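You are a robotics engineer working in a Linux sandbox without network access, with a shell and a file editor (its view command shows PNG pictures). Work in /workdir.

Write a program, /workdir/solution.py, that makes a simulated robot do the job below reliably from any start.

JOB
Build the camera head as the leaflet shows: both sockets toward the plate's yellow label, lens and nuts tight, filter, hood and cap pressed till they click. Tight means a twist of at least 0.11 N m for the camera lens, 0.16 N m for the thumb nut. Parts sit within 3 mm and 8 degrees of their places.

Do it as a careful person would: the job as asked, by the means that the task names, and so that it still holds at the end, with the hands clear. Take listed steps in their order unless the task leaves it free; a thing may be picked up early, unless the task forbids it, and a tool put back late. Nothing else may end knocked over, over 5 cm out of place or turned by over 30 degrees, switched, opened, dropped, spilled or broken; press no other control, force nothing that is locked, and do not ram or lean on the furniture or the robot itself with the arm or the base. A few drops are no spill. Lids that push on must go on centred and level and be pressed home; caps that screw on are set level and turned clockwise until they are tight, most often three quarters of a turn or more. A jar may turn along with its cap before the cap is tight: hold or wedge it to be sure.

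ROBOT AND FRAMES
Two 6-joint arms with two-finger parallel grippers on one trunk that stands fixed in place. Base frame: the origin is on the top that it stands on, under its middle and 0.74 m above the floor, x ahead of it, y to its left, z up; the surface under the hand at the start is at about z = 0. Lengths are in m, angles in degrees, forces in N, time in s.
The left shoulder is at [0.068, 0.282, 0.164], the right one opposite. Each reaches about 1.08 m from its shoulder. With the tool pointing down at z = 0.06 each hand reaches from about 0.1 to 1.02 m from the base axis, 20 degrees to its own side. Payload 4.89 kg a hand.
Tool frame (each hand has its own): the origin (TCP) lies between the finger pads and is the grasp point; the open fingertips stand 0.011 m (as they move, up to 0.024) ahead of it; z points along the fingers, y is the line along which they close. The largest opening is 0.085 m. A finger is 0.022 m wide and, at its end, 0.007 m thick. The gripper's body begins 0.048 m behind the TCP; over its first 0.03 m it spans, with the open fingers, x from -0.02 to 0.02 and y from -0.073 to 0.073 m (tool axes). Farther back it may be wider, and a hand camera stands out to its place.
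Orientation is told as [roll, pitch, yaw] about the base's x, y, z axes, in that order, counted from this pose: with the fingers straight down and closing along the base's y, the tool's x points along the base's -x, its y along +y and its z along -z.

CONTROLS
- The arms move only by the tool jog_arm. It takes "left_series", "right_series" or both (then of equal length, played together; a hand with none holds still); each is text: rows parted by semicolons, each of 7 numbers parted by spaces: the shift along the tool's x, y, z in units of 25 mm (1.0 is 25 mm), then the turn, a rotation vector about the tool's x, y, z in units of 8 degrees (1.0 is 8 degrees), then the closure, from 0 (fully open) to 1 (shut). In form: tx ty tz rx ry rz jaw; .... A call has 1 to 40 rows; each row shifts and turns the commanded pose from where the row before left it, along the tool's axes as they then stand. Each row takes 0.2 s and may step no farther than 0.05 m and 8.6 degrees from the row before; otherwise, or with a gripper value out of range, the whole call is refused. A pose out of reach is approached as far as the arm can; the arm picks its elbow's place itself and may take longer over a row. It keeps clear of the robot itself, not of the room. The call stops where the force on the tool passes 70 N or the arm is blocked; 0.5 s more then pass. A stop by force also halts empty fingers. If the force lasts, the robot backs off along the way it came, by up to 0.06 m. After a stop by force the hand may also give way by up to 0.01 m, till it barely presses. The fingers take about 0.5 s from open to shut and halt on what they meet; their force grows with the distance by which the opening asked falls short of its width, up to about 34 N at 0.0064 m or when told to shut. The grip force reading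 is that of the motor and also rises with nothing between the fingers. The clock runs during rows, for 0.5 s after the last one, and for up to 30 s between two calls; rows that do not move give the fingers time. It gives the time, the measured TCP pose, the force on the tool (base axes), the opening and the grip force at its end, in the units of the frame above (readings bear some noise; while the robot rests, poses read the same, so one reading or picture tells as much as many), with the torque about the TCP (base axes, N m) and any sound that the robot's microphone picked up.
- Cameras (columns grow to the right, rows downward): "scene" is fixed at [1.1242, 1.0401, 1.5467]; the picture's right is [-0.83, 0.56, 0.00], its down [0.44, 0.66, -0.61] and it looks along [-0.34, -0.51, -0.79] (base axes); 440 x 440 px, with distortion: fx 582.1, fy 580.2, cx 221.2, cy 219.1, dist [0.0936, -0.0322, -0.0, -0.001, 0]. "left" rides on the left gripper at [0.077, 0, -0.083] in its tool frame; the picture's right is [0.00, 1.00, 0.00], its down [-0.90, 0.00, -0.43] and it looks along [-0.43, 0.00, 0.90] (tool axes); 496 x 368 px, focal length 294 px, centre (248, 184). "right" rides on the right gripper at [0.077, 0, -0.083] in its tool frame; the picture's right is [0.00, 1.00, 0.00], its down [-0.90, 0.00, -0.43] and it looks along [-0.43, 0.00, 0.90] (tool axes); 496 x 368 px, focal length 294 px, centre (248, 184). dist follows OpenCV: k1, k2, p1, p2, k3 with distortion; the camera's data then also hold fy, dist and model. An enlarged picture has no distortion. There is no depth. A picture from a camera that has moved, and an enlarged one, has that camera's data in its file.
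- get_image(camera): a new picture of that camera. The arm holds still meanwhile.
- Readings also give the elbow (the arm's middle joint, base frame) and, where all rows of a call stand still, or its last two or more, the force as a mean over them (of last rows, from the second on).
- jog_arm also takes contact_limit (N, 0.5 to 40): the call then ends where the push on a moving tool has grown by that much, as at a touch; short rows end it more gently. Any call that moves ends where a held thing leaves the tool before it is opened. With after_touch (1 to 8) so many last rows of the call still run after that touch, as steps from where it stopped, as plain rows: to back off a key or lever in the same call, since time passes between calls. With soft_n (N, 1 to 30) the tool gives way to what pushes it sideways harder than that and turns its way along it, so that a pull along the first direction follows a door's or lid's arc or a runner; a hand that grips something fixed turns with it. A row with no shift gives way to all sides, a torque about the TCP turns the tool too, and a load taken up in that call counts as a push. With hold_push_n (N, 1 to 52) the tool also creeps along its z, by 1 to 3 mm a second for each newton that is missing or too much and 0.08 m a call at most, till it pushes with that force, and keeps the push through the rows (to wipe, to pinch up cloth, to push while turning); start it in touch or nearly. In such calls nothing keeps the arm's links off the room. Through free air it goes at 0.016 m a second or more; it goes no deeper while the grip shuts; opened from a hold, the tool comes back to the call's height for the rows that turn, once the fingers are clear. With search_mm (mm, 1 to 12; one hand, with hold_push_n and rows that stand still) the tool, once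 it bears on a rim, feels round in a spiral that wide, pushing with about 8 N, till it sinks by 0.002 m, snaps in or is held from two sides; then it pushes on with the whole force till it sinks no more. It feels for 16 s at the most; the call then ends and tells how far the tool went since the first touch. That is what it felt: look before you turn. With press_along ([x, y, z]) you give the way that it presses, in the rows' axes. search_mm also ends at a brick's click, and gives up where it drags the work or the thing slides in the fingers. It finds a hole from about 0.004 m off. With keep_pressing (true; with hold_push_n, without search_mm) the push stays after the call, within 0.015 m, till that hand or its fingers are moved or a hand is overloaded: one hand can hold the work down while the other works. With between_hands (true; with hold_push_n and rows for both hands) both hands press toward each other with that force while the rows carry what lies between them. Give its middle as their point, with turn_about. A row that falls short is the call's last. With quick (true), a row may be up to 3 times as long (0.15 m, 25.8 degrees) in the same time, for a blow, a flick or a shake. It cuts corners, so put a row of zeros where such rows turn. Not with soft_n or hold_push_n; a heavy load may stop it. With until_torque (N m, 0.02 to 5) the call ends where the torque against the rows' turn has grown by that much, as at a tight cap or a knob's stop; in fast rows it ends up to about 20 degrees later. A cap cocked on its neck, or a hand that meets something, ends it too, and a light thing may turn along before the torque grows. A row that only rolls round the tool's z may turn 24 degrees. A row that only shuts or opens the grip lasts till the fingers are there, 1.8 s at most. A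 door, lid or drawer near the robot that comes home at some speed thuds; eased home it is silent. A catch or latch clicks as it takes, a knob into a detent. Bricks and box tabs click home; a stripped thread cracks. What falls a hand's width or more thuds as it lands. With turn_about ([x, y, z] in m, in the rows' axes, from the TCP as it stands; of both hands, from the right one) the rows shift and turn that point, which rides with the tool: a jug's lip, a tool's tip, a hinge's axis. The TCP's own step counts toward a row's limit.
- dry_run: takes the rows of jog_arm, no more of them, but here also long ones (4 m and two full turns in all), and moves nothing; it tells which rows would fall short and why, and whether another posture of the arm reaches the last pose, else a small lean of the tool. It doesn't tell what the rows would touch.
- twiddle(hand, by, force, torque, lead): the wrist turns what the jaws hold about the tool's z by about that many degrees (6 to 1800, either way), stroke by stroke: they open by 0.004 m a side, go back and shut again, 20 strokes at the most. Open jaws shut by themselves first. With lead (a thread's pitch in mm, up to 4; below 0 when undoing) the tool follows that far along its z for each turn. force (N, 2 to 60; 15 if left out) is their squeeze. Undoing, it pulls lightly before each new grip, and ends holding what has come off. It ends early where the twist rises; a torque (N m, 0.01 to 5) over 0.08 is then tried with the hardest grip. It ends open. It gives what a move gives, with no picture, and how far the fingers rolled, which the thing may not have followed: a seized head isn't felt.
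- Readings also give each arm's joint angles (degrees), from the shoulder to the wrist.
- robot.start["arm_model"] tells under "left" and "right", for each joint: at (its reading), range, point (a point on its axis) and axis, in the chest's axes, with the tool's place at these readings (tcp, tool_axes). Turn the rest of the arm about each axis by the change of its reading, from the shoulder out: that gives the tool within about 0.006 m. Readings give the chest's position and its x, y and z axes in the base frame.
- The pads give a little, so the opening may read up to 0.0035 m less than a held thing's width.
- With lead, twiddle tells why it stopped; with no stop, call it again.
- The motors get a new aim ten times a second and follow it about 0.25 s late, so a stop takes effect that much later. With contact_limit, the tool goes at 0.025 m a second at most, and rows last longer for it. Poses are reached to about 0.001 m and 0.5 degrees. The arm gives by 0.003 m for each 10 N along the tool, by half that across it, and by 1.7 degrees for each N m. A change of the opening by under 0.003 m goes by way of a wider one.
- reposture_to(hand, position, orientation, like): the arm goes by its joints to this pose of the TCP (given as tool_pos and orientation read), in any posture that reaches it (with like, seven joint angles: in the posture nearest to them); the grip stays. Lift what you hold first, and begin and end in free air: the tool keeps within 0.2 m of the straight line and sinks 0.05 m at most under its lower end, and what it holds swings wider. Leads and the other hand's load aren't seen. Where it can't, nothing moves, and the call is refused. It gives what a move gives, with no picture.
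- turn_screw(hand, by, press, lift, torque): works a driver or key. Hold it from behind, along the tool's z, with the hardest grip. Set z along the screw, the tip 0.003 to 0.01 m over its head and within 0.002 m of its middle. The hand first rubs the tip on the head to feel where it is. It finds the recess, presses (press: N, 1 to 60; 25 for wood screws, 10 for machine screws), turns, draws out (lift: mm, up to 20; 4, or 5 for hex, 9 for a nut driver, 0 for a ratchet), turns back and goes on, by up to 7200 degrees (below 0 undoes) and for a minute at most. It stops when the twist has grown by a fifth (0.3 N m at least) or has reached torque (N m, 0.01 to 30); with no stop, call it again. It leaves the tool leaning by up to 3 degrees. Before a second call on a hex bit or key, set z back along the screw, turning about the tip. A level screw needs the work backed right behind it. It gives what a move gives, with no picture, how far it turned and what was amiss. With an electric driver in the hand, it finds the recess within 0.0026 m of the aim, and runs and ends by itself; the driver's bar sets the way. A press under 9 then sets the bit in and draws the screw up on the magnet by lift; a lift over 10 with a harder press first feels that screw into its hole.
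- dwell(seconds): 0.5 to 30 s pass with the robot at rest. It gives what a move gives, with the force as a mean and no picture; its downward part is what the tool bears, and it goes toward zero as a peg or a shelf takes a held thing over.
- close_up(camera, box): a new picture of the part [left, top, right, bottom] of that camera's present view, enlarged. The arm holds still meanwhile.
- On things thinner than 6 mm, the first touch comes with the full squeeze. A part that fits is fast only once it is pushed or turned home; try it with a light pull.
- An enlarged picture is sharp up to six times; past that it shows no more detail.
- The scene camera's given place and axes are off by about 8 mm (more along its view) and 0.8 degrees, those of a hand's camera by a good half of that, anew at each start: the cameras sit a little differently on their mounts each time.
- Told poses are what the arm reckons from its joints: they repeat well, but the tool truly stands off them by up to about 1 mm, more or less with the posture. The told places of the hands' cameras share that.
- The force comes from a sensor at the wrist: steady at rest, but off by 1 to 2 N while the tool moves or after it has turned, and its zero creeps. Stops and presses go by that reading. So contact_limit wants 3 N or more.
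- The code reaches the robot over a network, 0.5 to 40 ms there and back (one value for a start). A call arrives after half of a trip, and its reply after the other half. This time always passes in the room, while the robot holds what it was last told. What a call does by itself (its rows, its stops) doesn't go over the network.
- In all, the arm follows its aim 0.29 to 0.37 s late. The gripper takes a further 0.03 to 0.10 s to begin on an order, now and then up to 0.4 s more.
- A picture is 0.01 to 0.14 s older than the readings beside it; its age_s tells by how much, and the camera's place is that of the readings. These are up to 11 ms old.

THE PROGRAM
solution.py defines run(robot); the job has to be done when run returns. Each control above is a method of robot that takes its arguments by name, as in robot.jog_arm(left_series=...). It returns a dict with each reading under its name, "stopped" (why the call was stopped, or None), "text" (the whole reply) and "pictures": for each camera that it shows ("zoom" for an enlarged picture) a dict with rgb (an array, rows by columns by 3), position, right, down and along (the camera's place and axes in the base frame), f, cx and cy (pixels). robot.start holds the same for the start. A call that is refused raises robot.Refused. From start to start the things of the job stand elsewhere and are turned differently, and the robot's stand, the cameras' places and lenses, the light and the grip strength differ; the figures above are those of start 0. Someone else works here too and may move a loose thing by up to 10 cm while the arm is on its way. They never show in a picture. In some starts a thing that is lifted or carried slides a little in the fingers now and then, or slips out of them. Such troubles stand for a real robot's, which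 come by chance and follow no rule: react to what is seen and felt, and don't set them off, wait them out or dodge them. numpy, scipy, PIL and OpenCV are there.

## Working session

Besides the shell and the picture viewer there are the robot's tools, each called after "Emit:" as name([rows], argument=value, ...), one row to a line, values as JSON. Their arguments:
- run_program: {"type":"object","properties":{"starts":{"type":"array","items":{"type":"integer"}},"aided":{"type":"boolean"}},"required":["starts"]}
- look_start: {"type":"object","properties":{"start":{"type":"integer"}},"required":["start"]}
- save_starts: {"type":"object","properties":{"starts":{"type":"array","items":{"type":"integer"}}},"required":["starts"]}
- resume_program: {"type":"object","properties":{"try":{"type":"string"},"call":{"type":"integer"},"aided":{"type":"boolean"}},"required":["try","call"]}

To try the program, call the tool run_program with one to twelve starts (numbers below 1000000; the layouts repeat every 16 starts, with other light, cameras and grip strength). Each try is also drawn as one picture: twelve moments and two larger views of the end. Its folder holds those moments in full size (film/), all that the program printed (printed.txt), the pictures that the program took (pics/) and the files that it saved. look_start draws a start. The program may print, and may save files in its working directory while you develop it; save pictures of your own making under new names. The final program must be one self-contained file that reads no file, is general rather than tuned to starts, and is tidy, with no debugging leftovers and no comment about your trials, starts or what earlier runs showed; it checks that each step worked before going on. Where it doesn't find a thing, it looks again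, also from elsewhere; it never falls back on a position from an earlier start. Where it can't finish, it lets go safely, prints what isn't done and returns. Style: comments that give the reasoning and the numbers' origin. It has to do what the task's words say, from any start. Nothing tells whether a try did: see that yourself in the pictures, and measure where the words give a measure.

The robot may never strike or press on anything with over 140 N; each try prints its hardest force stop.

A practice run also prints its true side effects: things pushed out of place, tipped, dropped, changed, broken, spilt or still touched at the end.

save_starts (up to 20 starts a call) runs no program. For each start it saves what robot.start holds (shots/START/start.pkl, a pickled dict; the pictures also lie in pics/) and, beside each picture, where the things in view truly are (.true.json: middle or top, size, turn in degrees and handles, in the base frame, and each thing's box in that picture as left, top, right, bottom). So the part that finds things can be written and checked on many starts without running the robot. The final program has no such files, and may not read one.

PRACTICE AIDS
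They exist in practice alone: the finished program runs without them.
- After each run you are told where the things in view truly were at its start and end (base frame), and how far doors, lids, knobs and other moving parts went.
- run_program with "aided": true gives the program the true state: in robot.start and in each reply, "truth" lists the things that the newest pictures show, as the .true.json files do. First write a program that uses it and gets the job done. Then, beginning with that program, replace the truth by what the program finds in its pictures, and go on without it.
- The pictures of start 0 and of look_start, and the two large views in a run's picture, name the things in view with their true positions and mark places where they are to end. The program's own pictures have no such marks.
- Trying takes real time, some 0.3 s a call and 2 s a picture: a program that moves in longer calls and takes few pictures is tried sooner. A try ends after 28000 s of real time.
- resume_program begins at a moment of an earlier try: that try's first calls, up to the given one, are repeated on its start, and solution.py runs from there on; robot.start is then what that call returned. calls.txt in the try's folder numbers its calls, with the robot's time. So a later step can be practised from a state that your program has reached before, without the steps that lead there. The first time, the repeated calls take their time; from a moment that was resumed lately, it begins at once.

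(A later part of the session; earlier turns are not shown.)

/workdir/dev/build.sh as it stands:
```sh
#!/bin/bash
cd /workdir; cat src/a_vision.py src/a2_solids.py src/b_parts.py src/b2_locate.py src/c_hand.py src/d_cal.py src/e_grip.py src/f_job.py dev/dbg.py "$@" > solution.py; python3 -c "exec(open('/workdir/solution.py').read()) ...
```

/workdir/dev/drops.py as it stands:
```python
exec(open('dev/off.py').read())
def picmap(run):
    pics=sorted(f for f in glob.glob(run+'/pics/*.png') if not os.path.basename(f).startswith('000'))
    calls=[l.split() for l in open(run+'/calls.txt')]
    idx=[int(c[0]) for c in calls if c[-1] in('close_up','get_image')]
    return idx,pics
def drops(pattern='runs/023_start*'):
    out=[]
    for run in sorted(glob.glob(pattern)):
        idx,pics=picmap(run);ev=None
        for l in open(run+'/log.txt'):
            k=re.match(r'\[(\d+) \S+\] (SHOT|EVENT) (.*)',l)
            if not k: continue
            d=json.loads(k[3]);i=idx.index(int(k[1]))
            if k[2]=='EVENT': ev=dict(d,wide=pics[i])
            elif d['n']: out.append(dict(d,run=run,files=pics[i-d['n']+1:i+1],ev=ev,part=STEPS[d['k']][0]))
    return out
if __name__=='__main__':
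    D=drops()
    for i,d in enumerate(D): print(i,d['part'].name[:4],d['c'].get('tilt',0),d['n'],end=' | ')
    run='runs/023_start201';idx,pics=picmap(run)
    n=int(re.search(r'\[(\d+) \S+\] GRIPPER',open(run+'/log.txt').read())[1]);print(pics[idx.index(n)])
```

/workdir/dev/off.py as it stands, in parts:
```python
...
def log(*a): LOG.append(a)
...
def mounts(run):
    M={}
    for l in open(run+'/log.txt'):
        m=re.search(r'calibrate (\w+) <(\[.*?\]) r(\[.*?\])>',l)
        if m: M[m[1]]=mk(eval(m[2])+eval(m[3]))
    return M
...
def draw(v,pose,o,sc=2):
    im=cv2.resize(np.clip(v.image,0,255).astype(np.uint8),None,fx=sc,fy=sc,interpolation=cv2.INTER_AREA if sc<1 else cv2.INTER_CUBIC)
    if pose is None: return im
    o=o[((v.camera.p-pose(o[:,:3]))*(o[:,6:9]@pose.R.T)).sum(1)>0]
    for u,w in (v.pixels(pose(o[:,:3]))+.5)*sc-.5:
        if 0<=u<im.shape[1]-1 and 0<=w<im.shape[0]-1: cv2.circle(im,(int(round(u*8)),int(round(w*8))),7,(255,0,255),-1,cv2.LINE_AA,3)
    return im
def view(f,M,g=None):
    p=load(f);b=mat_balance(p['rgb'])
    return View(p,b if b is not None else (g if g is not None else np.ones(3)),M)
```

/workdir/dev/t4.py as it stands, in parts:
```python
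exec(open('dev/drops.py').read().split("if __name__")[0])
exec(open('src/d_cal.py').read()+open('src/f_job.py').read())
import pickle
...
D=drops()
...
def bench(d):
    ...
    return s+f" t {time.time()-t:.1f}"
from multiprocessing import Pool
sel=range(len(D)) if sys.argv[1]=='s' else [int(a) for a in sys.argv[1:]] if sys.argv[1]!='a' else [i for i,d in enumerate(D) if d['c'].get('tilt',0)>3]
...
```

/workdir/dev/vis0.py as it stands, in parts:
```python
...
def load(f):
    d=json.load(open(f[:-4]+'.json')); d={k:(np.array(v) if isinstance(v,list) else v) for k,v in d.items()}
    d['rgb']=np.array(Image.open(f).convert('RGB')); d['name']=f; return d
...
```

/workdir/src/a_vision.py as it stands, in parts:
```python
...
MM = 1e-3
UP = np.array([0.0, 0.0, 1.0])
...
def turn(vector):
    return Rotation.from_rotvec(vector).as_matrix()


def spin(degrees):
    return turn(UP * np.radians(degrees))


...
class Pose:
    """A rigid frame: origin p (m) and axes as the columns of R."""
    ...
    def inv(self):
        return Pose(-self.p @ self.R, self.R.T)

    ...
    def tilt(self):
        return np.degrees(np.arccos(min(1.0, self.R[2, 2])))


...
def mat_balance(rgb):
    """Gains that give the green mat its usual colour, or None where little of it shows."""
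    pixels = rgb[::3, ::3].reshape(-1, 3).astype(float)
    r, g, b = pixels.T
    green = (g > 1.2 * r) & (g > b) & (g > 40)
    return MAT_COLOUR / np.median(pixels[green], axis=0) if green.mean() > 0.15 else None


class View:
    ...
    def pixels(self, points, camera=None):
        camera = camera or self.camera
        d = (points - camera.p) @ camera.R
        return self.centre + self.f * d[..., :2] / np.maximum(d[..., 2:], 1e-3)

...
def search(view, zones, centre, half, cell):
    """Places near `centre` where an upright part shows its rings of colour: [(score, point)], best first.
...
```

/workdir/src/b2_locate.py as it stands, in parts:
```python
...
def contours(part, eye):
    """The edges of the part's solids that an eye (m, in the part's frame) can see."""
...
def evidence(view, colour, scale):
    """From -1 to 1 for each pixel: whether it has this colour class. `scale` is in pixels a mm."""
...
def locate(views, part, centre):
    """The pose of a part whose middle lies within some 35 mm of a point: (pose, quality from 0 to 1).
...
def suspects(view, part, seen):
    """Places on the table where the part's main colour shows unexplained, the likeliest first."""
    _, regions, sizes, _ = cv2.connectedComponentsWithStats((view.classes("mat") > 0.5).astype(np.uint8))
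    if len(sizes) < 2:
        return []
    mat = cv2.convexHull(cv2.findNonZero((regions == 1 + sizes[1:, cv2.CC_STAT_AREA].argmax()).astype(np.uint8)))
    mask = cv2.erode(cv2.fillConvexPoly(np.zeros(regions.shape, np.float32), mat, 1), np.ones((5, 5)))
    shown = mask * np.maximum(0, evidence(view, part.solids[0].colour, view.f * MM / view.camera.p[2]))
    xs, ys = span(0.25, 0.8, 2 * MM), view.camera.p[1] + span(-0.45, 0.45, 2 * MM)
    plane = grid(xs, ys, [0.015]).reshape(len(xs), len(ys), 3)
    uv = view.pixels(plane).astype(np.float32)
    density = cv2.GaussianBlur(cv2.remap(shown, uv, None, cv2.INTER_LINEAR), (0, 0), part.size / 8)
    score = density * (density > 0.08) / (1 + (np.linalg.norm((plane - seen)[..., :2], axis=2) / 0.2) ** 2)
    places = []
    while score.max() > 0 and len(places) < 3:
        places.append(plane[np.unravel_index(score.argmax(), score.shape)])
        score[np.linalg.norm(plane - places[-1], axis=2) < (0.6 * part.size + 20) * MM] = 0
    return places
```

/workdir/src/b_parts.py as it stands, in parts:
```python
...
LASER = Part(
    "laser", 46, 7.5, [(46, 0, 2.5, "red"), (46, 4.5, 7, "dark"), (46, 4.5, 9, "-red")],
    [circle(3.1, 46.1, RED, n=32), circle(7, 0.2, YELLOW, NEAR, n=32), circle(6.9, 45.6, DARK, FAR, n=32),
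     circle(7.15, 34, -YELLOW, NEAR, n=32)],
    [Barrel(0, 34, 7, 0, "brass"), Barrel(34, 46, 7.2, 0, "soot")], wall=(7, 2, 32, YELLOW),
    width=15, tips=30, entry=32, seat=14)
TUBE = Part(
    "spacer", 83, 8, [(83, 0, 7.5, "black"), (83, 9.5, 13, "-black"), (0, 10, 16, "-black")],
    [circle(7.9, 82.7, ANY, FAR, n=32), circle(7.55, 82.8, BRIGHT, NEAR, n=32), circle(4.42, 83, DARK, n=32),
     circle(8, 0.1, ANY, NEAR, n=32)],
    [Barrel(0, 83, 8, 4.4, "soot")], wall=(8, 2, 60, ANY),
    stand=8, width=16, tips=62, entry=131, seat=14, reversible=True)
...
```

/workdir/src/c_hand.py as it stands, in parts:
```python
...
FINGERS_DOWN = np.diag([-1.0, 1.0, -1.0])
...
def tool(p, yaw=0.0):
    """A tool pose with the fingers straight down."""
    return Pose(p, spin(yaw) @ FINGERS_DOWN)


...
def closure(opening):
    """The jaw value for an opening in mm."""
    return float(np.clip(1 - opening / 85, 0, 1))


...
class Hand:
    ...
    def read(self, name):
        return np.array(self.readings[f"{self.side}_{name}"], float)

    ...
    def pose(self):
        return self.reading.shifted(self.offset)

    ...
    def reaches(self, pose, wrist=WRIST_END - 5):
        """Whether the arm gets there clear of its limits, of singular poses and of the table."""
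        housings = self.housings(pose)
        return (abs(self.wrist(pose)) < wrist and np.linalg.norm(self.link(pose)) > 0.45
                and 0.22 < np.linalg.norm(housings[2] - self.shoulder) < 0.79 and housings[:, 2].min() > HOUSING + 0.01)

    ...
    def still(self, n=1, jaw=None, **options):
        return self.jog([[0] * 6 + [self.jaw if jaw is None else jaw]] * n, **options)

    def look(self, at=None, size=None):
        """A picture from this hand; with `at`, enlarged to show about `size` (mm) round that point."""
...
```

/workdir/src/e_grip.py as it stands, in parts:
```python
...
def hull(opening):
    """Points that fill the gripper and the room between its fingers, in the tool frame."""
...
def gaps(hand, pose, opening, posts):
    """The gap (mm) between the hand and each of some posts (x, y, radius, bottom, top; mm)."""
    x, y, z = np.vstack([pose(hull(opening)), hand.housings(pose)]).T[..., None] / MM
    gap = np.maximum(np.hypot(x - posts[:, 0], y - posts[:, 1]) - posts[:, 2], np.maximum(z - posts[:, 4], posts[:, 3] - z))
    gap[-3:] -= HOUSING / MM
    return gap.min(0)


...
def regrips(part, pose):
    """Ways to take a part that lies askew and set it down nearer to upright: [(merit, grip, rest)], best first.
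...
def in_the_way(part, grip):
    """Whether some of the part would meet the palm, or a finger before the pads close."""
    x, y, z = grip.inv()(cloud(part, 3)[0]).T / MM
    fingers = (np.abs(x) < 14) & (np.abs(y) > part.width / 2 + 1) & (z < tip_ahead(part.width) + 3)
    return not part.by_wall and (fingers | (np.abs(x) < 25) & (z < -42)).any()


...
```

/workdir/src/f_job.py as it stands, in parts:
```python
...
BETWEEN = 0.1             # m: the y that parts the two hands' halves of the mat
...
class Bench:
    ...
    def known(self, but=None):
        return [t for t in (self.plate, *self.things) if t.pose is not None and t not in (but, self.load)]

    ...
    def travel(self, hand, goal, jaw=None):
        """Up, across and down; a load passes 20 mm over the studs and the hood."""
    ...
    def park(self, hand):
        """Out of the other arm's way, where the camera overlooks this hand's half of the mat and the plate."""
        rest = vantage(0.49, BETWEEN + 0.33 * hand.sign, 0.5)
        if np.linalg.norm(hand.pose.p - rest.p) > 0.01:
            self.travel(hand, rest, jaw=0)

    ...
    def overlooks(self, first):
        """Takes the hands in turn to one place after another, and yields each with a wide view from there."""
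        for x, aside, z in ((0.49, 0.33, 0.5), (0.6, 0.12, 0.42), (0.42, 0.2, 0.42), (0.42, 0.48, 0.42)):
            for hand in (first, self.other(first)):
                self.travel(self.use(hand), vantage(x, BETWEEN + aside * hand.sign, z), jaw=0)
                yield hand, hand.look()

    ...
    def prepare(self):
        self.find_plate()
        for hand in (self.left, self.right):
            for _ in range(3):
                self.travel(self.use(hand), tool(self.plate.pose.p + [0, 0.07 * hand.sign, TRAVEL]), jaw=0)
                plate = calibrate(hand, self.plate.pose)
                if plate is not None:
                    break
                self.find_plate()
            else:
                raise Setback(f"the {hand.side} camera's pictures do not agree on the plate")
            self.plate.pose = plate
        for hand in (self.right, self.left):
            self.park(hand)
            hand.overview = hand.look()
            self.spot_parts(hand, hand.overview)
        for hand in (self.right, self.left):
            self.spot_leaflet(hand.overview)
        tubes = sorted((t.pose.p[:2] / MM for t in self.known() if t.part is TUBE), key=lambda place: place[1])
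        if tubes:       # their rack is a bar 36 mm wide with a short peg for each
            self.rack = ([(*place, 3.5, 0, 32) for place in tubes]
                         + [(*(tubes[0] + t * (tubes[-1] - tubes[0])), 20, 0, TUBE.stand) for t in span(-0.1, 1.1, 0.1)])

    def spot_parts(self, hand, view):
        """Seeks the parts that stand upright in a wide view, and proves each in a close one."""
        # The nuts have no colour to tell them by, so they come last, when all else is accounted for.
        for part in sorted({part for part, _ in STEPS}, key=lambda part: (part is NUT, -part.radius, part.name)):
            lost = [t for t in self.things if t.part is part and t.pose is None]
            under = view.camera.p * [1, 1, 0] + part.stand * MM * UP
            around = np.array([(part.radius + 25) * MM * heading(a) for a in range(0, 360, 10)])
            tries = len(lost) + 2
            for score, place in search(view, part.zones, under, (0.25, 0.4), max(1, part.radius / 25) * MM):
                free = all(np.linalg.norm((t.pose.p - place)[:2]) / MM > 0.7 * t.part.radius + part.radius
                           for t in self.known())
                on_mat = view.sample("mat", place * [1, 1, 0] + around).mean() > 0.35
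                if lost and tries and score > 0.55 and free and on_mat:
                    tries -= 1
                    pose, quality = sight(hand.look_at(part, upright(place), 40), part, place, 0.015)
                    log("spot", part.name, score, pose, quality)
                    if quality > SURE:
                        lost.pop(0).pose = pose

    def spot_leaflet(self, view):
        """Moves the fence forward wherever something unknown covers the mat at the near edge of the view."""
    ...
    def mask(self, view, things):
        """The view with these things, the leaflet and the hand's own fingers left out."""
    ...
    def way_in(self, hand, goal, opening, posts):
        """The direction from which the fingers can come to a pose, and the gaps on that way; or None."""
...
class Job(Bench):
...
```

```bash
cd /workdir && export OMP_NUM_THREADS=1 OPENBLAS_NUM_THREADS=1 && cat > dev/t8.py <<'E'
exec(open('dev/drops.py').read().split("if __name__")[0])
from PIL import Image
run='runs/023_start203';M=mounts(run)
ims=[]
for side in ('right','left'):
    f=[f for f in sorted(glob.glob(run+f'/pics/0[34]*_{side}.png'))][0]
    v=view(f,M[side]);im=np.clip(v.image,0,255).astype(np.uint8);im=cv2.resize(im,None,fx=1.6,fy=1.6,interpolation=cv2.INTER_CUBIC)
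    for part in (TUBE,LASER):
        r=search(v,part.zones,v.camera.p*[1,1,0]+part.stand*MM*UP,(0.25,0.4),MM)
        print(side,part.name,[(round(s,2),(p[:2]/MM).round().tolist()) for s,p in r[:9]])
    ims.append(im)
Image.fromarray(np.hstack(ims)).save('dev/m.png')
E
python3 dev/t8.py
```

```text
right spacer [(0.88, [414.0, -133.0]), (0.85, [649.0, -68.0]), (0.84, [343.0, 19.0]), (0.84, [402.0, -226.0]), (0.84, [401.0, -171.0]), (0.83, [650.0, -400.0]), (0.83, [401.0, -116.0]), (0.82, [436.0, 37.0]), (0.82, [681.0, -8.0])]
right laser [(0.77, [315.0, 65.0]), (0.75, [495.0, -200.0]), (0.74, [309.0, 86.0]), (0.73, [484.0, -231.0]), (0.73, [485.0, -199.0]), (0.72, [494.0, -230.0]), (0.7, [502.0, -222.0]), (0.7, [502.0, -208.0]), (0.66, [476.0, -204.0])]
left spacer [(0.89, [456.0, 284.0]), (0.88, [345.0, 137.0]), (0.88, [374.0, 322.0]), (0.86, [569.0, 271.0]), (0.85, [365.0, 205.0]), (0.83, [448.0, 374.0]), (0.83, [437.0, 114.0]), (0.83, [636.0, 600.0]), (0.82, [477.0, 201.0])]
left laser [(0.95, [584.0, 244.0]), (0.74, [305.0, 72.0]), (0.73, [315.0, 85.0]), (0.47, [315.0, 75.0]), (0.45, [305.0, 83.0])]
```

View /workdir/dev/m.png

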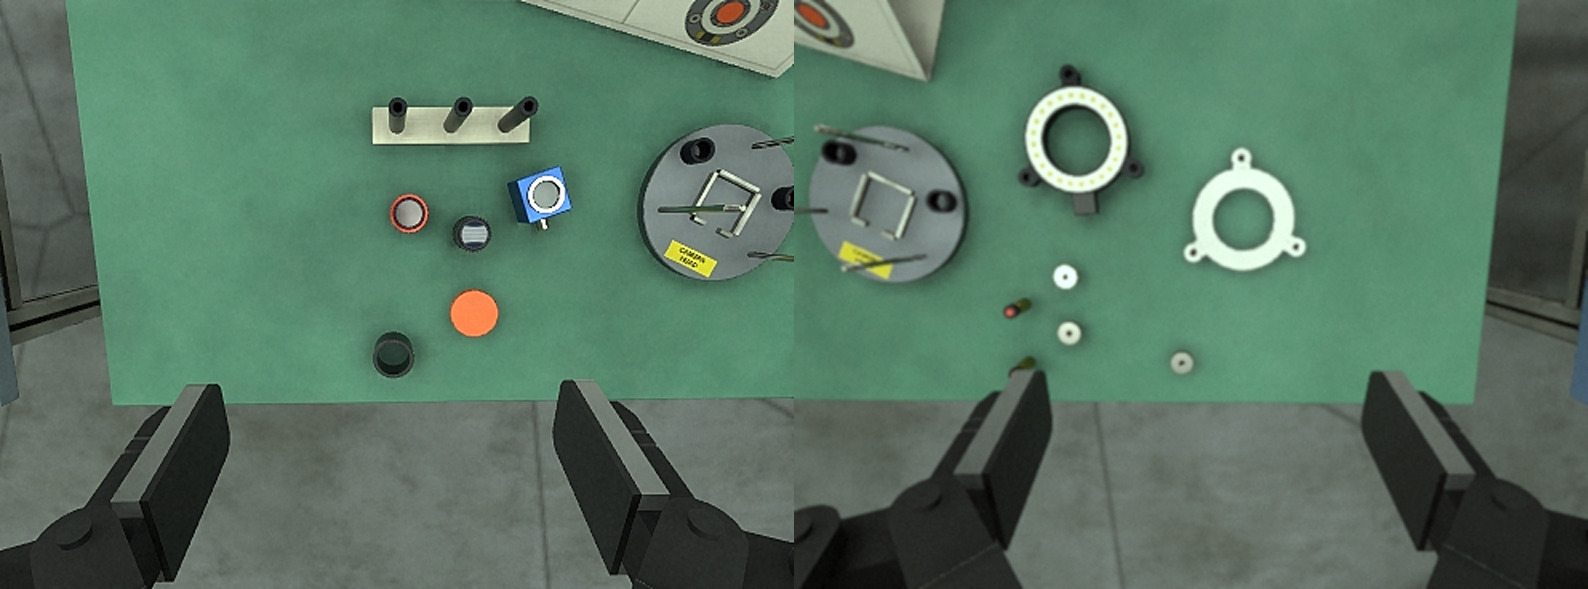

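```bash
cd /workdir && python3 - <<'E'
s=open('src/f_job.py').read()
s=s.replace('''        for hand in (self.right, self.left):
            self.park(hand)
            hand.overview = hand.look()
            self.spot_parts(hand, hand.overview)
''','''        for hand, view in self.overlooks(self.right):      # a fingertip may hide a part in the first views
            hand.overview = hand.overview or view
            self.spot_parts(hand, view)
            if self.left.overview and all(thing.pose for thing in self.things):
                break
''')
s=s.replace("tries = len(lost) + 2","tries = len(lost) + 3")
open('src/f_job.py','w').write(s)
s=open('src/b2_locate.py').read()
s=s.replace('''    """Places on the table where the part's main colour shows unexplained, the likeliest first."""''','''    """Places on the table where something unknown shows: the nearest to `seen` and those of the part's colour first."""''')
s=s.replace('''    shown = mask * np.maximum(0, evidence(view, part.solids[0].colour, view.f * MM / view.camera.p[2]))
''','''    shown = sum(weight * mask * np.maximum(0, evidence(view, colour, view.f * MM / view.camera.p[2]))
                for colour, weight in ((part.solids[0].colour, 0.75), ("odd", 0.25)))
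''')
open('src/b2_locate.py','w').write(s)
E
export OMP_NUM_THREADS=1 OPENBLAS_NUM_THREADS=1; python3 dev/t4.py s | tr '\n' '|'; echo; time python3 dev/t4.py a
```

```text
6 spac 90 susp [97, 98, 9]|8 nut 0 susp [157, 4, 176]|11 lase 0 susp [117, 162, 1]|22 nut 42 susp [55, 108, 158]|26 spac 90 susp [105, 14, 199]|29 spac 98 susp [179, 8, 74]|38 spac 0 susp [178, 14, 140]|43 hood 0 susp [116, 9, 176]|48 lase 0 susp [47, 2, 134]|49 spac 180 susp [181, 158, 223]|50 nut 90 susp [97, 126, 56]|54 nut 0 susp [97, 1, 76]|59 spac 90 susp [71, 17, 353]|66 spac 90 susp [60, 114, 136]|67 spac 99 susp [144, 191, 130]|71 nut 0 susp [31, 8, 191]|74 spac 0 susp [60, 11, 104]|78 lens 180 susp [71, 70, 2]|88 lase 90 susp [68, 12, 87]|89 spac 0 susp [154, 137, 9]|90 diff 0 susp [208, 14, 316]|100 diff 13 susp [217, 24, 324]|105 nut 180 susp [169, 197, 151]|
2 spac 100 susp [5, 70] got 80 q 0.80 err 1 NOPLAN t 3.4
3 spac 100 susp [22, 79, 50] got 86 q 0.68 err 3 plan -86 lean 21 25 -> 90 at [ 364. -453.] t 2.1
5 lens 90 susp [3, 94, 86] got 90 q 0.75 err 1 plan -96 lean 30 5 -> 90 at [ 455. -412.] t 2.3
6 spac 90 susp [97, 98, 9] got 90 q 0.84 err 1 plan 15 lean 10 80 -> 180 at [ 445. -418.] t 0.1
7 ring 8 susp [19] got 8 q 0.76 err 1 NOPLAN t 0.0
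9 came 90 susp [4, 70, 125] got 90 q 0.72 err 6 NOPLAN t 0.2
12 lase 116 susp [4, 75, 129] got 114 q 0.82 err 2 plan -1 lean 39 75 -> 0 at [570. 643.] t 0.2
16 spac 90 susp [17] got 90 q 0.83 err 1 NOPLAN t 0.8
17 spac 90 susp [3, 121, 71] got 90 q 0.84 err 1 NOPLAN t 0.8
18 nut 90 susp [0, 257, 98] got 90 q 0.74 err 2 plan 10 lean 25 65 -> 0 at [365. 634.] t 0.1
21 lase 90 susp [6] got 90 q 0.72 err 2 plan -6 lean 25 65 -> 0 at [362. 660.] t 0.1
22 nut 42 susp [55, 108, 158] got 39 q 0.73 err 3 NOPLAN t 2.5
24 lens 90 susp [2, 102, 178] got 90 q 0.78 err 1 NOPLAN t 2.7
26 spac 90 susp [105, 14, 199] got 90 q 0.87 err 1 NOPLAN t 1.0
27 lase 90 susp [6, 94, 182] got 90 q 0.82 err 3 plan -96 lean 0 nan -> 90 at [386. 623.] t 0.2
28 came 90 susp [2, 250] got 90 q 0.56 err 7 plan 13 lean 40 50 -> 0 at [ 448. -412.] t 0.4
29 spac 98 susp [179, 8, 74] got 82 q 0.87 err 1 NOPLAN t 3.2
30 diff 11 susp [21, 268, 376] got 11 q 0.82 err 9 plan 20 lean 11 0 -> 0 at [501. 611.] t 0.0
32 hood 90 susp [6, 336, 287] got 90 q 0.81 err 2 plan 19 lean 45 45 -> 180 at [ 577. -353.] t 0.2
34 lens 90 susp [1, 201, 140] got 90 q 0.78 err 1 plan 19 lean 45 45 -> 0 at [ 577. -360.] t 0.1
35 nut 180 susp [2, 206, 86] got 180 q 0.90 err 1 plan -186 lean 5 5 -> nan at [528. 551.] t 0.8
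40 spac 90 susp [11] got 90 q 0.89 err 1 plan 14 lean 15 75 -> 0 at [ 460. -405.] t 0.2
41 diff 15 susp [11, 239, 346] got 15 q 0.78 err 11 NOPLAN t 0.1
42 spac 90 susp [2, 205] got 90 q 0.87 err 1 NOPLAN t 0.8
44 lase 90 susp [3, 198, 155] got 90 q 0.81 err 2 plan -77 lean 0 nan -> 90 at [455. 498.] t 0.2
47 came 90 susp [5, 100, 174] got 90 q 0.72 err 8 plan 14 lean 15 75 -> 0 at [ 526. -441.] t 0.1
49 spac 180 susp [181, 158, 223] got 0 q 0.79 err 1 plan 10 lean 50 50 -> 0 at [ 384. -409.] t 9.3
50 nut 90 susp [97, 126, 56] got 90 q 0.84 err 2 plan 6 lean 50 40 -> 0 at [480. 487.] t 0.1
55 lase 90 susp [11] got 90 q 0.81 err 1 plan 10 lean 20 70 -> 0 at [362. 661.] t 0.1
57 cap 158 susp [11, 41, 240] got 23 q 0.90 err 1 plan 6 lean 17 10 -> 0 at [ 581. -347.] t 4.3
58 lens 90 susp [2, 284, 88] got 90 q 0.76 err 2 plan 17 lean 25 70 -> 0 at [ 585. -218.] t 0.5
59 spac 90 susp [71, 17, 353] got 89 q 0.84 err 1 NOPLAN t 0.8
62 lase 90 susp [4, 161] got 90 q 0.80 err 1 plan -77 lean 0 nan -> 90 at [398. 645.] t 0.2
63 came 90 susp [8, 74, 138] got 90 q 0.73 err 7 NOPLAN t 0.1
64 nut 180 susp [0, 164, 327] got 180 q 0.90 err 1 plan -192 lean 10 10 -> nan at [580. 521.] t 2.5
66 spac 90 susp [60, 114, 136] got 90 q 0.81 err 2 NOPLAN t 0.4
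67 spac 99 susp [144, 191, 130] got 81 q 0.90 err 1 NOPLAN t 2.5
69 nut 180 susp [3, 186, 210] got 180 q 0.92 err 2 plan -184 lean 0 0 -> 180 at [580. 600.] t 0.4
70 filt 90 susp [2, 92, 191] got 90 q 0.79 err 2 NOPLAN t 4.3
72 nut 116 susp [5, 195, 33] got 180 q 0.64 err 7 NOPLAN t 4.1
73 spac 90 susp [8, 73] got 90 q 0.81 err 1 NOPLAN t 0.7
78 lens 180 susp [71, 70, 2] got 180 q 0.72 err 1 plan -81 lean 45 45 -> 90 at [ 477. -380.] t 0.2
79 ring 17 susp [22, 87, 130] got 17 q 0.78 err 2 plan 22 lean 17 nan -> 0 at [621. 661.] t 0.0
80 hood 90 susp [2, 92, 166] got 90 q 0.80 err 2 plan 19 lean 45 45 -> nan at [ 576. -294.] t 0.2
82 lase 90 susp [8, 51] got 90 q 0.83 err 1 NOPLAN t 1.0
83 spac 90 susp [6, 178, 218] got 90 q 0.89 err 1 NOPLAN t 0.7
85 hood 90 susp [2, 194, 246] got 90 q 0.85 err 1 plan 19 lean 45 45 -> 0 at [ 549. -429.] t 0.1
86 nut 90 susp [4, 207, 212] got 90 q 0.79 err 2 NOPLAN t 1.0
88 lase 90 susp [68, 12, 87] got 90 q 0.83 err 2 plan -77 lean 0 nan -> 90 at [580. 627.] t 0.2
91 lens 90 susp [3, 82, 197] got 90 q 0.77 err 1 plan 19 lean 40 50 -> 0 at [ 433. -390.] t 0.1
92 filt 180 susp [5, 109, 108] got 180 q 0.85 err 1 plan -85 lean 65 25 -> 90 at [ 523. -338.] t 0.4
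93 came 90 susp [5, 152, 92] got 90 q 0.70 err 7 plan -90 lean 25 25 -> 90 at [ 558. -320.] t 0.2
94 spac 90 susp [7, 123, 68] got 90 q 0.73 err 2 plan 3 lean 10 80 -> 180 at [590. 182.] t 0.3
96 lase 90 susp [3] got 89 q 0.79 err 1 NOPLAN t 7.9
100 diff 13 susp [217, 24, 324] got 13 q 0.74 err 11 NOPLAN t 0.1
102 hood 90 susp [3, 142, 213] got 90 q 0.80 err 1 plan 19 lean 52 40 -> 0 at [ 574. -210.] t 0.4
103 spac 90 susp [5, 139, 250] got 90 q 0.89 err 1 plan 16 lean 10 80 -> 0 at [ 585. -220.] t 0.1
104 came 180 susp [2, 292] got 180 q 0.87 err 7 plan -180 lean 30 30 -> 180 at [385. 209.] t 3.6
105 nut 180 susp [169, 197, 151] got 180 q 0.89 err 2 plan -184 lean 0 0 -> 180 at [580. 500.] t 0.1
107 lens 90 susp [1, 63, 128] got 90 q 0.77 err 0 plan 19 lean 45 45 -> 0 at [ 580. -185.] t 0.1
108 spac 90 susp [21, 77, 171] got 90 q 0.86 err 1 plan 16 lean 10 80 -> 0 at [ 585. -220.] t 0.1<string>:60: RuntimeWarning: invalid value encountered in arccos
<string>:60: RuntimeWarning: invalid value encountered in arccos

real	4m9.929s
user	8m12.154s
sys	0m1.005s
```

```bash
cd /workdir && export OMP_NUM_THREADS=1 OPENBLAS_NUM_THREADS=1 && sed -i 's/return np.degrees(np.arccos(min(1.0, self.R\[2, 2\])))/return np.degrees(np.arccos(np.clip(self.R[2, 2], -1, 1)))/' src/a_vision.py && cat > dev/t9.py <<'E'
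# cache located poses
src=open('dev/t4.py').read().split("from multiprocessing")[0]
exec(src)
def loc(i):
    d=D[i];b,M=bench(d);part=d['part'];c=np.array(d['c']['centre'])
    w=view(d['ev']['wide'],M[d['ev']['side']]);b.spot_leaflet(w)
    g=mat_balance(load(d['ev']['wide'])['rgb'])
    po,q=locate([b.mask(view(f,M[d['side']],g),b.known()) for f in d['files']],part,c*[1,1,0]+.015*UP)
    return i,(po.p,po.R,q)
from multiprocessing import Pool
sel=[i for i,d in enumerate(D) if d['c'].get('tilt',0)>3]
pickle.dump(dict(Pool(2).map(loc,sel,1)),open('dev/loc.pkl','wb'))
E
python3 dev/t9.py 2>&1 | tail -3; cat > dev/t10.py <<'E'
src=open('dev/t4.py').read().split("from multiprocessing")[0]
exec(src)
L=pickle.load(open('dev/loc.pkl','rb'));ims=[]
for i in map(int,sys.argv[1:]):
    d=D[i];M=mounts(d['run']);part=d['part'];po=Pose(*L[i][:2])
    v=view(d['ev']['wide'],M[d['ev']['side']])
    im=draw(v,po,contours(part,po.inv()(v.camera.p)),2)
    u=(v.pixels(po(part.middle))*2).astype(int)
    im=np.pad(im,((200,200),(200,200),(0,0)))[u[1]+40:u[1]+360,u[0]+40:u[0]+360].copy()
    cv2.putText(im,f"{i} {part.name} {(po(part.middle)/MM).round()}",(5,15),0,.45,(255,255,0))
    ims.append(im)
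while len(ims)%5: ims.append(ims[0]*0)
from PIL import Image
Image.fromarray(np.vstack([np.hstack([cv2.resize(a,(320,320)) for a in ims[k:k+5]]) for k in range(0,len(ims),5)])).save('dev/m.png')
E
python3 dev/t10.py 2 7 9 16 17 22 24 26 29 41 42 59 63 66 70 73 82 83 86 96
```

```text
(no output)
```

View /workdir/dev/m.png

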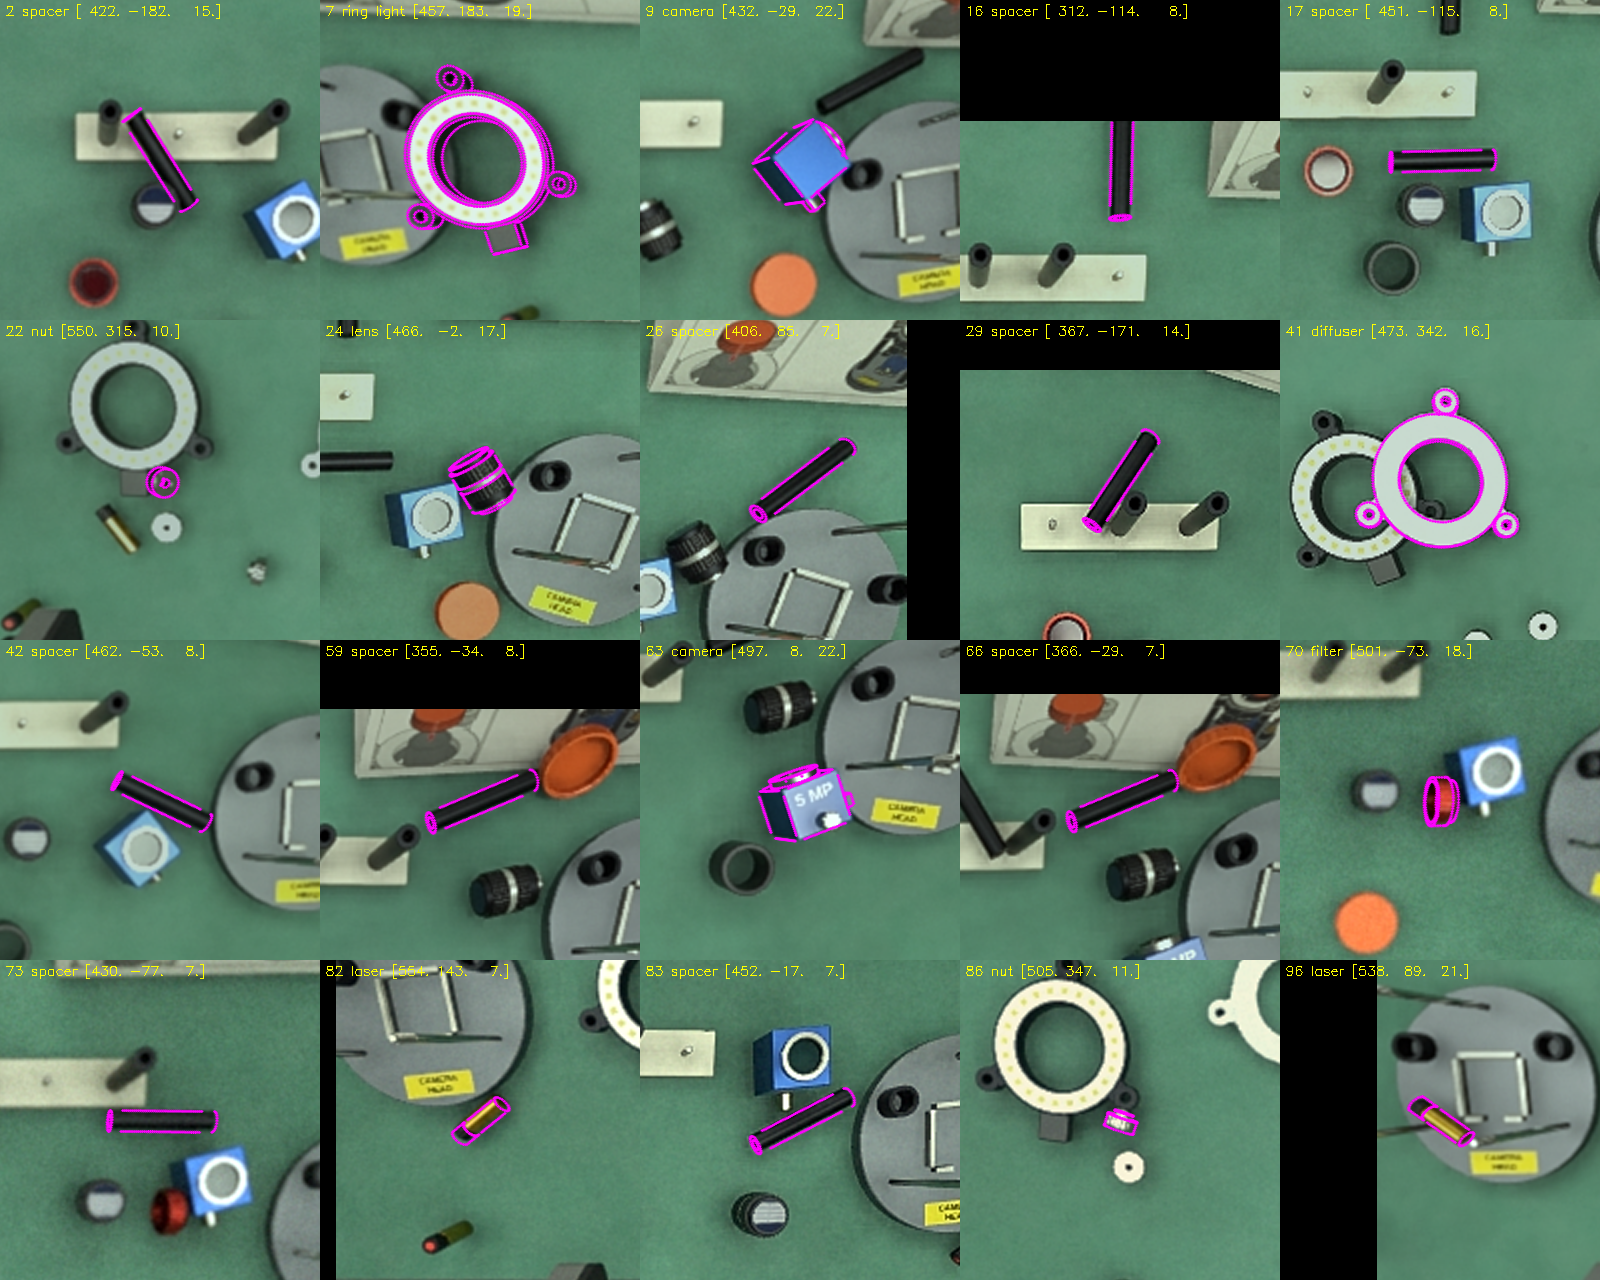

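```bash
cd /workdir && export OMP_NUM_THREADS=1 OPENBLAS_NUM_THREADS=1 && cat > dev/t11.py <<'E'
src=open('dev/t4.py').read().split("from multiprocessing")[0]
exec(src)
L=pickle.load(open('dev/loc.pkl','rb'))
def diag(i):
    d=D[i];b,M=bench(d);part=d['part'];pose=Pose(*L[i][:2])
    w=view(d['ev']['wide'],M[d['ev']['side']]);b.spot_leaflet(w);b.left.overview=b.right.overview=w
    posts=b.posts();best=(-99,);n=[0,0,0]
    hands = [hand for hand in (b.left, b.right) if (pose.p[1] - BETWEEN) * hand.sign > -0.08]
    for merit,grip,rest in regrips(part,pose):
        n[0]+=1
        if in_the_way(part,grip): continue
        n[1]+=1
        for hand in hands:
            goal=pose@grip
            if not hand.reaches(goal,160): continue
            n[2]+=1
            g=gaps(hand,goal,part.width+10,posts)
            if g.min()>best[0]: best=g.min(),posts[g.argmin()],goal,hand,merit
    if len(best)==1: return f"{i} {part.name} {n}"
    g,p,goal,hand,merit=best
    H=hull(part.width+10);x,y,z=goal(H).T/MM
    k=np.maximum(np.hypot(x-p[0],y-p[1])-p[2],np.maximum(z-p[4],p[3]-z)).argmin()
    return f"{i} {part.name[:5]} {n} gap {g:.1f} post {p.round()} hull {(H[k]/MM).round()} lean {180-goal.tilt:.0f} merit {merit:.0f} way {b.way_in(hand,goal,part.width+10,posts) is not None}"
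from multiprocessing import Pool
for r in Pool(2).map(diag,[int(a) for a in sys.argv[1:]],1): print(r)
E
python3 dev/t11.py 2 7 9 16 17 22 24 26 29 41 42 59 63 66 70 73 82 83 86 96 27 44 62 88 5 3; python3 dev/drops.py | tail -c 60
```

```text
2 space [1342, 1342, 717] gap -0.4 post [ 400. -170.    4.    0.   32.] hull [ 11. -20.  24.] lean 18 merit -77 way False
7 ring  [12, 12, 10] gap -17.4 post [280. 200.  28.   0. 300.] hull [ 100.   45. -130.] lean 8 merit 22 way False
9 camer [483, 32, 32] gap -2.2 post [463.  76.  80.   0.  14.] hull [ -2. -34.  20.] lean 0 merit -76 way False
16 space [160, 160, 149] gap -5.9 post [275. -80.  28.   0. 300.] hull [-55. -30. -75.] lean 15 merit 6 way False
17 space [158, 158, 158] gap -4.2 post [ 400. -170.    8.    8.   92.] hull [-10.  51. -59.] lean 15 merit 5 way False
22 nut [572, 572, 572] gap -3.2 post [590. 320.  12.   4.  14.] hull [-6. 32. 11.] lean 18 merit 11 way False
24 lens [1155, 1155, 576] gap -6.9 post [464.  49.  12.  14.  32.] hull [ 0. 37. -2.] lean 42 merit -191 way False
26 space [148, 148, 278] gap -1.9 post [448. 110.   3.  14. 131.] hull [-20. -51. -59.] lean 25 merit 11 way False
29 space [1091, 1091, 868] gap -3.3 post [ 400. -115.    8.    8.   92.] hull [  0. -51. -48.] lean 16 merit 16 way False
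41 diffu [12, 12, 12] gap -1.4 post [498. 334.  10.  -0.  18.] hull [ -2. -22.  24.] lean 15 merit 20 way False
42 space [159, 159, 159] gap -4.2 post [474.  71.  80.   0.  14.] hull [ 11. -27.  18.] lean 15 merit 14 way False
59 space [156, 156, 156] gap -56.4 post [ 275. -160.   28.    0.  300.] hull [-20. -73. -80.] lean 26 merit 10 way False
63 camer [483, 32, 18] gap -2.9 post [446. 104.  80.   0.  14.] hull [11. 34. 20.] lean 0 merit -76 way False
66 space [112, 112, 112] gap -52.3 post [ 275. -160.   28.    0.  300.] hull [ 20.  73. -80.] lean 20 merit 10 way False
70 filte [861, 861, 849] gap -1.3 post [477. -41.  31.   0.  42.] hull [-11.  27.  21.] lean 38 merit -193 way False
73 space [137, 137, 137] gap -6.4 post [260. -80.  28.   0. 300.] hull [ 20.  73. -80.] lean 20 merit -85 way False
82 laser [98, 98, 196] gap -5.7 post [465. 111.  80.   0.  14.] hull [-7. 20. 24.] lean 20 merit -88 way False
83 space [132, 132, 132] gap -3.2 post [528. -52.  17.   4.  40.] hull [ 16. -45. -14.] lean 15 merit 13 way False
86 nut [346, 346, 245] gap -1.2 post [451. 301.  53.  -0.  17.] hull [-7. 24. 23.] lean 16 merit -83 way False
96 laser [1257, 1257, 1928] gap -1.5 post [537. 132.  23.  14.  22.] hull [-11.  10.  24.] lean 15 merit -77 way False
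27 laser [78, 78, 38] gap 1.1 post [509.  93.  80.   0.  14.] hull [ 11. -26.  18.] lean 0 merit -77 way True
44 laser [78, 78, 156] gap 47.5 post [474.  71.  80.   0.  14.] hull [-16. -44. -31.] lean 15 merit -84 way True
62 laser [98, 98, 98] gap 16.5 post [576. 286.  12.   4.  14.] hull [11. 26. 18.] lean 5 merit -81 way True
88 laser [78, 78, 156] gap 24.1 post [465. 111.  80.   0.  14.] hull [-16.  44.  -6.] lean 15 merit -84 way True
5 lens [1117, 1117, 552] gap 3.2 post [467. -85.  31.   0.  42.] hull [ 11. -37.  16.] lean 30 merit -89 way True
3 space [1076, 1076, 470] gap 8.5 post [ 400. -225.    4.    0.   32.] hull [-16. -37. -14.] lean 21 merit -84 way True
 90 3 | 108 spac 90 3 | runs/023_start201/pics/055_zoom.png
```

```bash
cd /workdir && export OMP_NUM_THREADS=1 OPENBLAS_NUM_THREADS=1 && cat > dev/t12.py <<'E'
exec(open('dev/drops.py').read().split("if __name__")[0])
from PIL import Image
run='runs/023_start201';M=mounts(run)
print([l for l in open(run+'/log.txt') if 'GRIPPER' in l])
v=view(run+'/pics/055_zoom.png',M['right'])
Image.fromarray(cv2.resize(np.clip(v.image,0,255).astype(np.uint8),None,fx=1.5,fy=1.5)).save('dev/m.png')
for d in drops()[::14]:
    print([(t['centre'],t['size'],t['yaw']) for t in d['ev']['T'] if 'leaf' in t['name']])
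print({t['name'] for d in drops() for t in d['ev']['T']})
E
python3 dev/t12.py
```

```text
['[48 52.1] GRIPPER <[549.0, 49.4, 199.2] r[-0.2, -179.7, -0.0]>\n']
[]
[]
[]
[]
[]
[]
[]
[]
{'thumb nut', 'spacer tube', 'line laser', 'inspection camera', 'lens hood', 'lens filter', 'ring light', 'diffuser ring', 'lens cap', 'camera lens', 'head plate'}
```

View /workdir/dev/m.png

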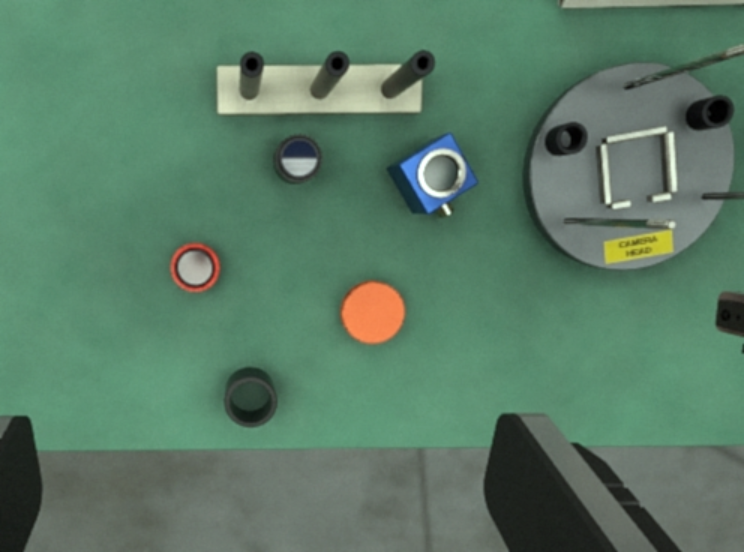

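View /workdir/start0/pics/000_scene.png

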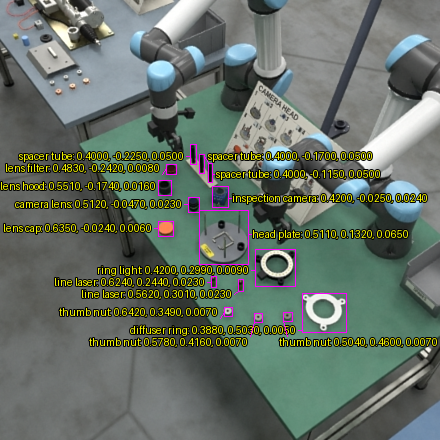

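```bash
cd /workdir && cat > dev/x10.py <<'E'

def run(robot):
    job = Job(robot); job.prepare()
    L,R=job.left,job.right
    Rr=spin(90)@turn([0,np.radians(-64.5),0])@FINGERS_DOWN
    job.travel(R, Pose([0.52,-0.22,0.33],Rr), jaw=0)
    R.look(); log("SIDE")
    for yaw,ops in ((0,(26,)),(-90,(0,26,50,85))):
        job.travel(L, tool([0.54,0.12,0.22],yaw))
        for o in ops:
            L.still(3,jaw=closure(o)); R.look(np.array([0.52,0.12,0.3]),260); log("GRIPPER", L.pose, L.opening)
    job.park(L)
    job.travel(R, Pose([0.36,-0.3,0.25],Rr), jaw=0); R.look(); log("SIDE")
    job.park(R)
E
dev/build.sh dev/x10.py
```

```text
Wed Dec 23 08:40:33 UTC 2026
```

Emit:
run_program(starts=[203])

```text
start 203: the program ran to its end; ended at 88 s after 69 calls; force stops 0; side effects: none; picture: runs/024_start203/film.png
truly, at the start (base frame, m): head plate middle [0.481, 0.109, 0.065], turned 65.0 degrees; inspection camera middle [0.478, -0.081, 0.024], turned 109.0 degrees; line laser middle [0.586, 0.244, 0.023], turned 97.0 degrees; line laser middle [0.652, 0.245, 0.023], turned 93.0 degrees; spacer tube middle [0.4, -0.225, 0.05], turned 90.0 degrees; spacer tube middle [0.4, -0.17, 0.05], turned 90.0 degrees; spacer tube middle [0.4, -0.115, 0.05], turned 90.0 degrees; ring light middle [0.416, 0.309, 0.009], turned 95.0 degrees; diffuser ring middle [0.483, 0.48, 0.005], turned 93.0 degrees; camera lens middle [0.508, -0.151, 0.023], turned 86.0 degrees; lens filter middle [0.488, -0.213, 0.008], turned 124.0 degrees; lens hood middle [0.637, -0.231, 0.016], turned 84.0 degrees; lens cap middle [0.594, -0.143, 0.006], turned 73.0 degrees; thumb nut middle [0.554, 0.292, 0.007], turned 109.0 degrees; thumb nut middle [0.615,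 0.294, 0.007], turned 109.0 degrees; thumb nut middle [0.648, 0.416, 0.007], turned 107.0 degrees
truly, at the end (base frame, m): head plate middle [0.481, 0.109, 0.065], turned 65.0 degrees; inspection camera middle [0.478, -0.081, 0.024], turned 109.0 degrees; line laser middle [0.586, 0.244, 0.023], turned 97.0 degrees; line laser middle [0.652, 0.245, 0.023], turned 93.0 degrees; spacer tube middle [0.4, -0.225, 0.05], turned 90.0 degrees; spacer tube middle [0.4, -0.17, 0.05], turned 90.0 degrees; spacer tube middle [0.4, -0.115, 0.05], turned 90.0 degrees; ring light middle [0.416, 0.309, 0.009], turned 95.0 degrees; diffuser ring middle [0.483, 0.48, 0.005], turned 93.0 degrees; camera lens middle [0.508, -0.151, 0.023], turned 86.0 degrees; lens filter middle [0.488, -0.213, 0.008], turned 124.0 degrees; lens hood middle [0.637, -0.231, 0.016], turned 84.0 degrees; lens cap middle [0.594, -0.143, 0.006], turned 73.0 degrees; thumb nut middle [0.554, 0.292, 0.007], turned 109.0 degrees; thumb nut middle [0.615, 0.294, 0.007], turned 109.0 degrees; thumb nut middle [0.648, 0.416, 0.007], turned 107.0 degrees
```

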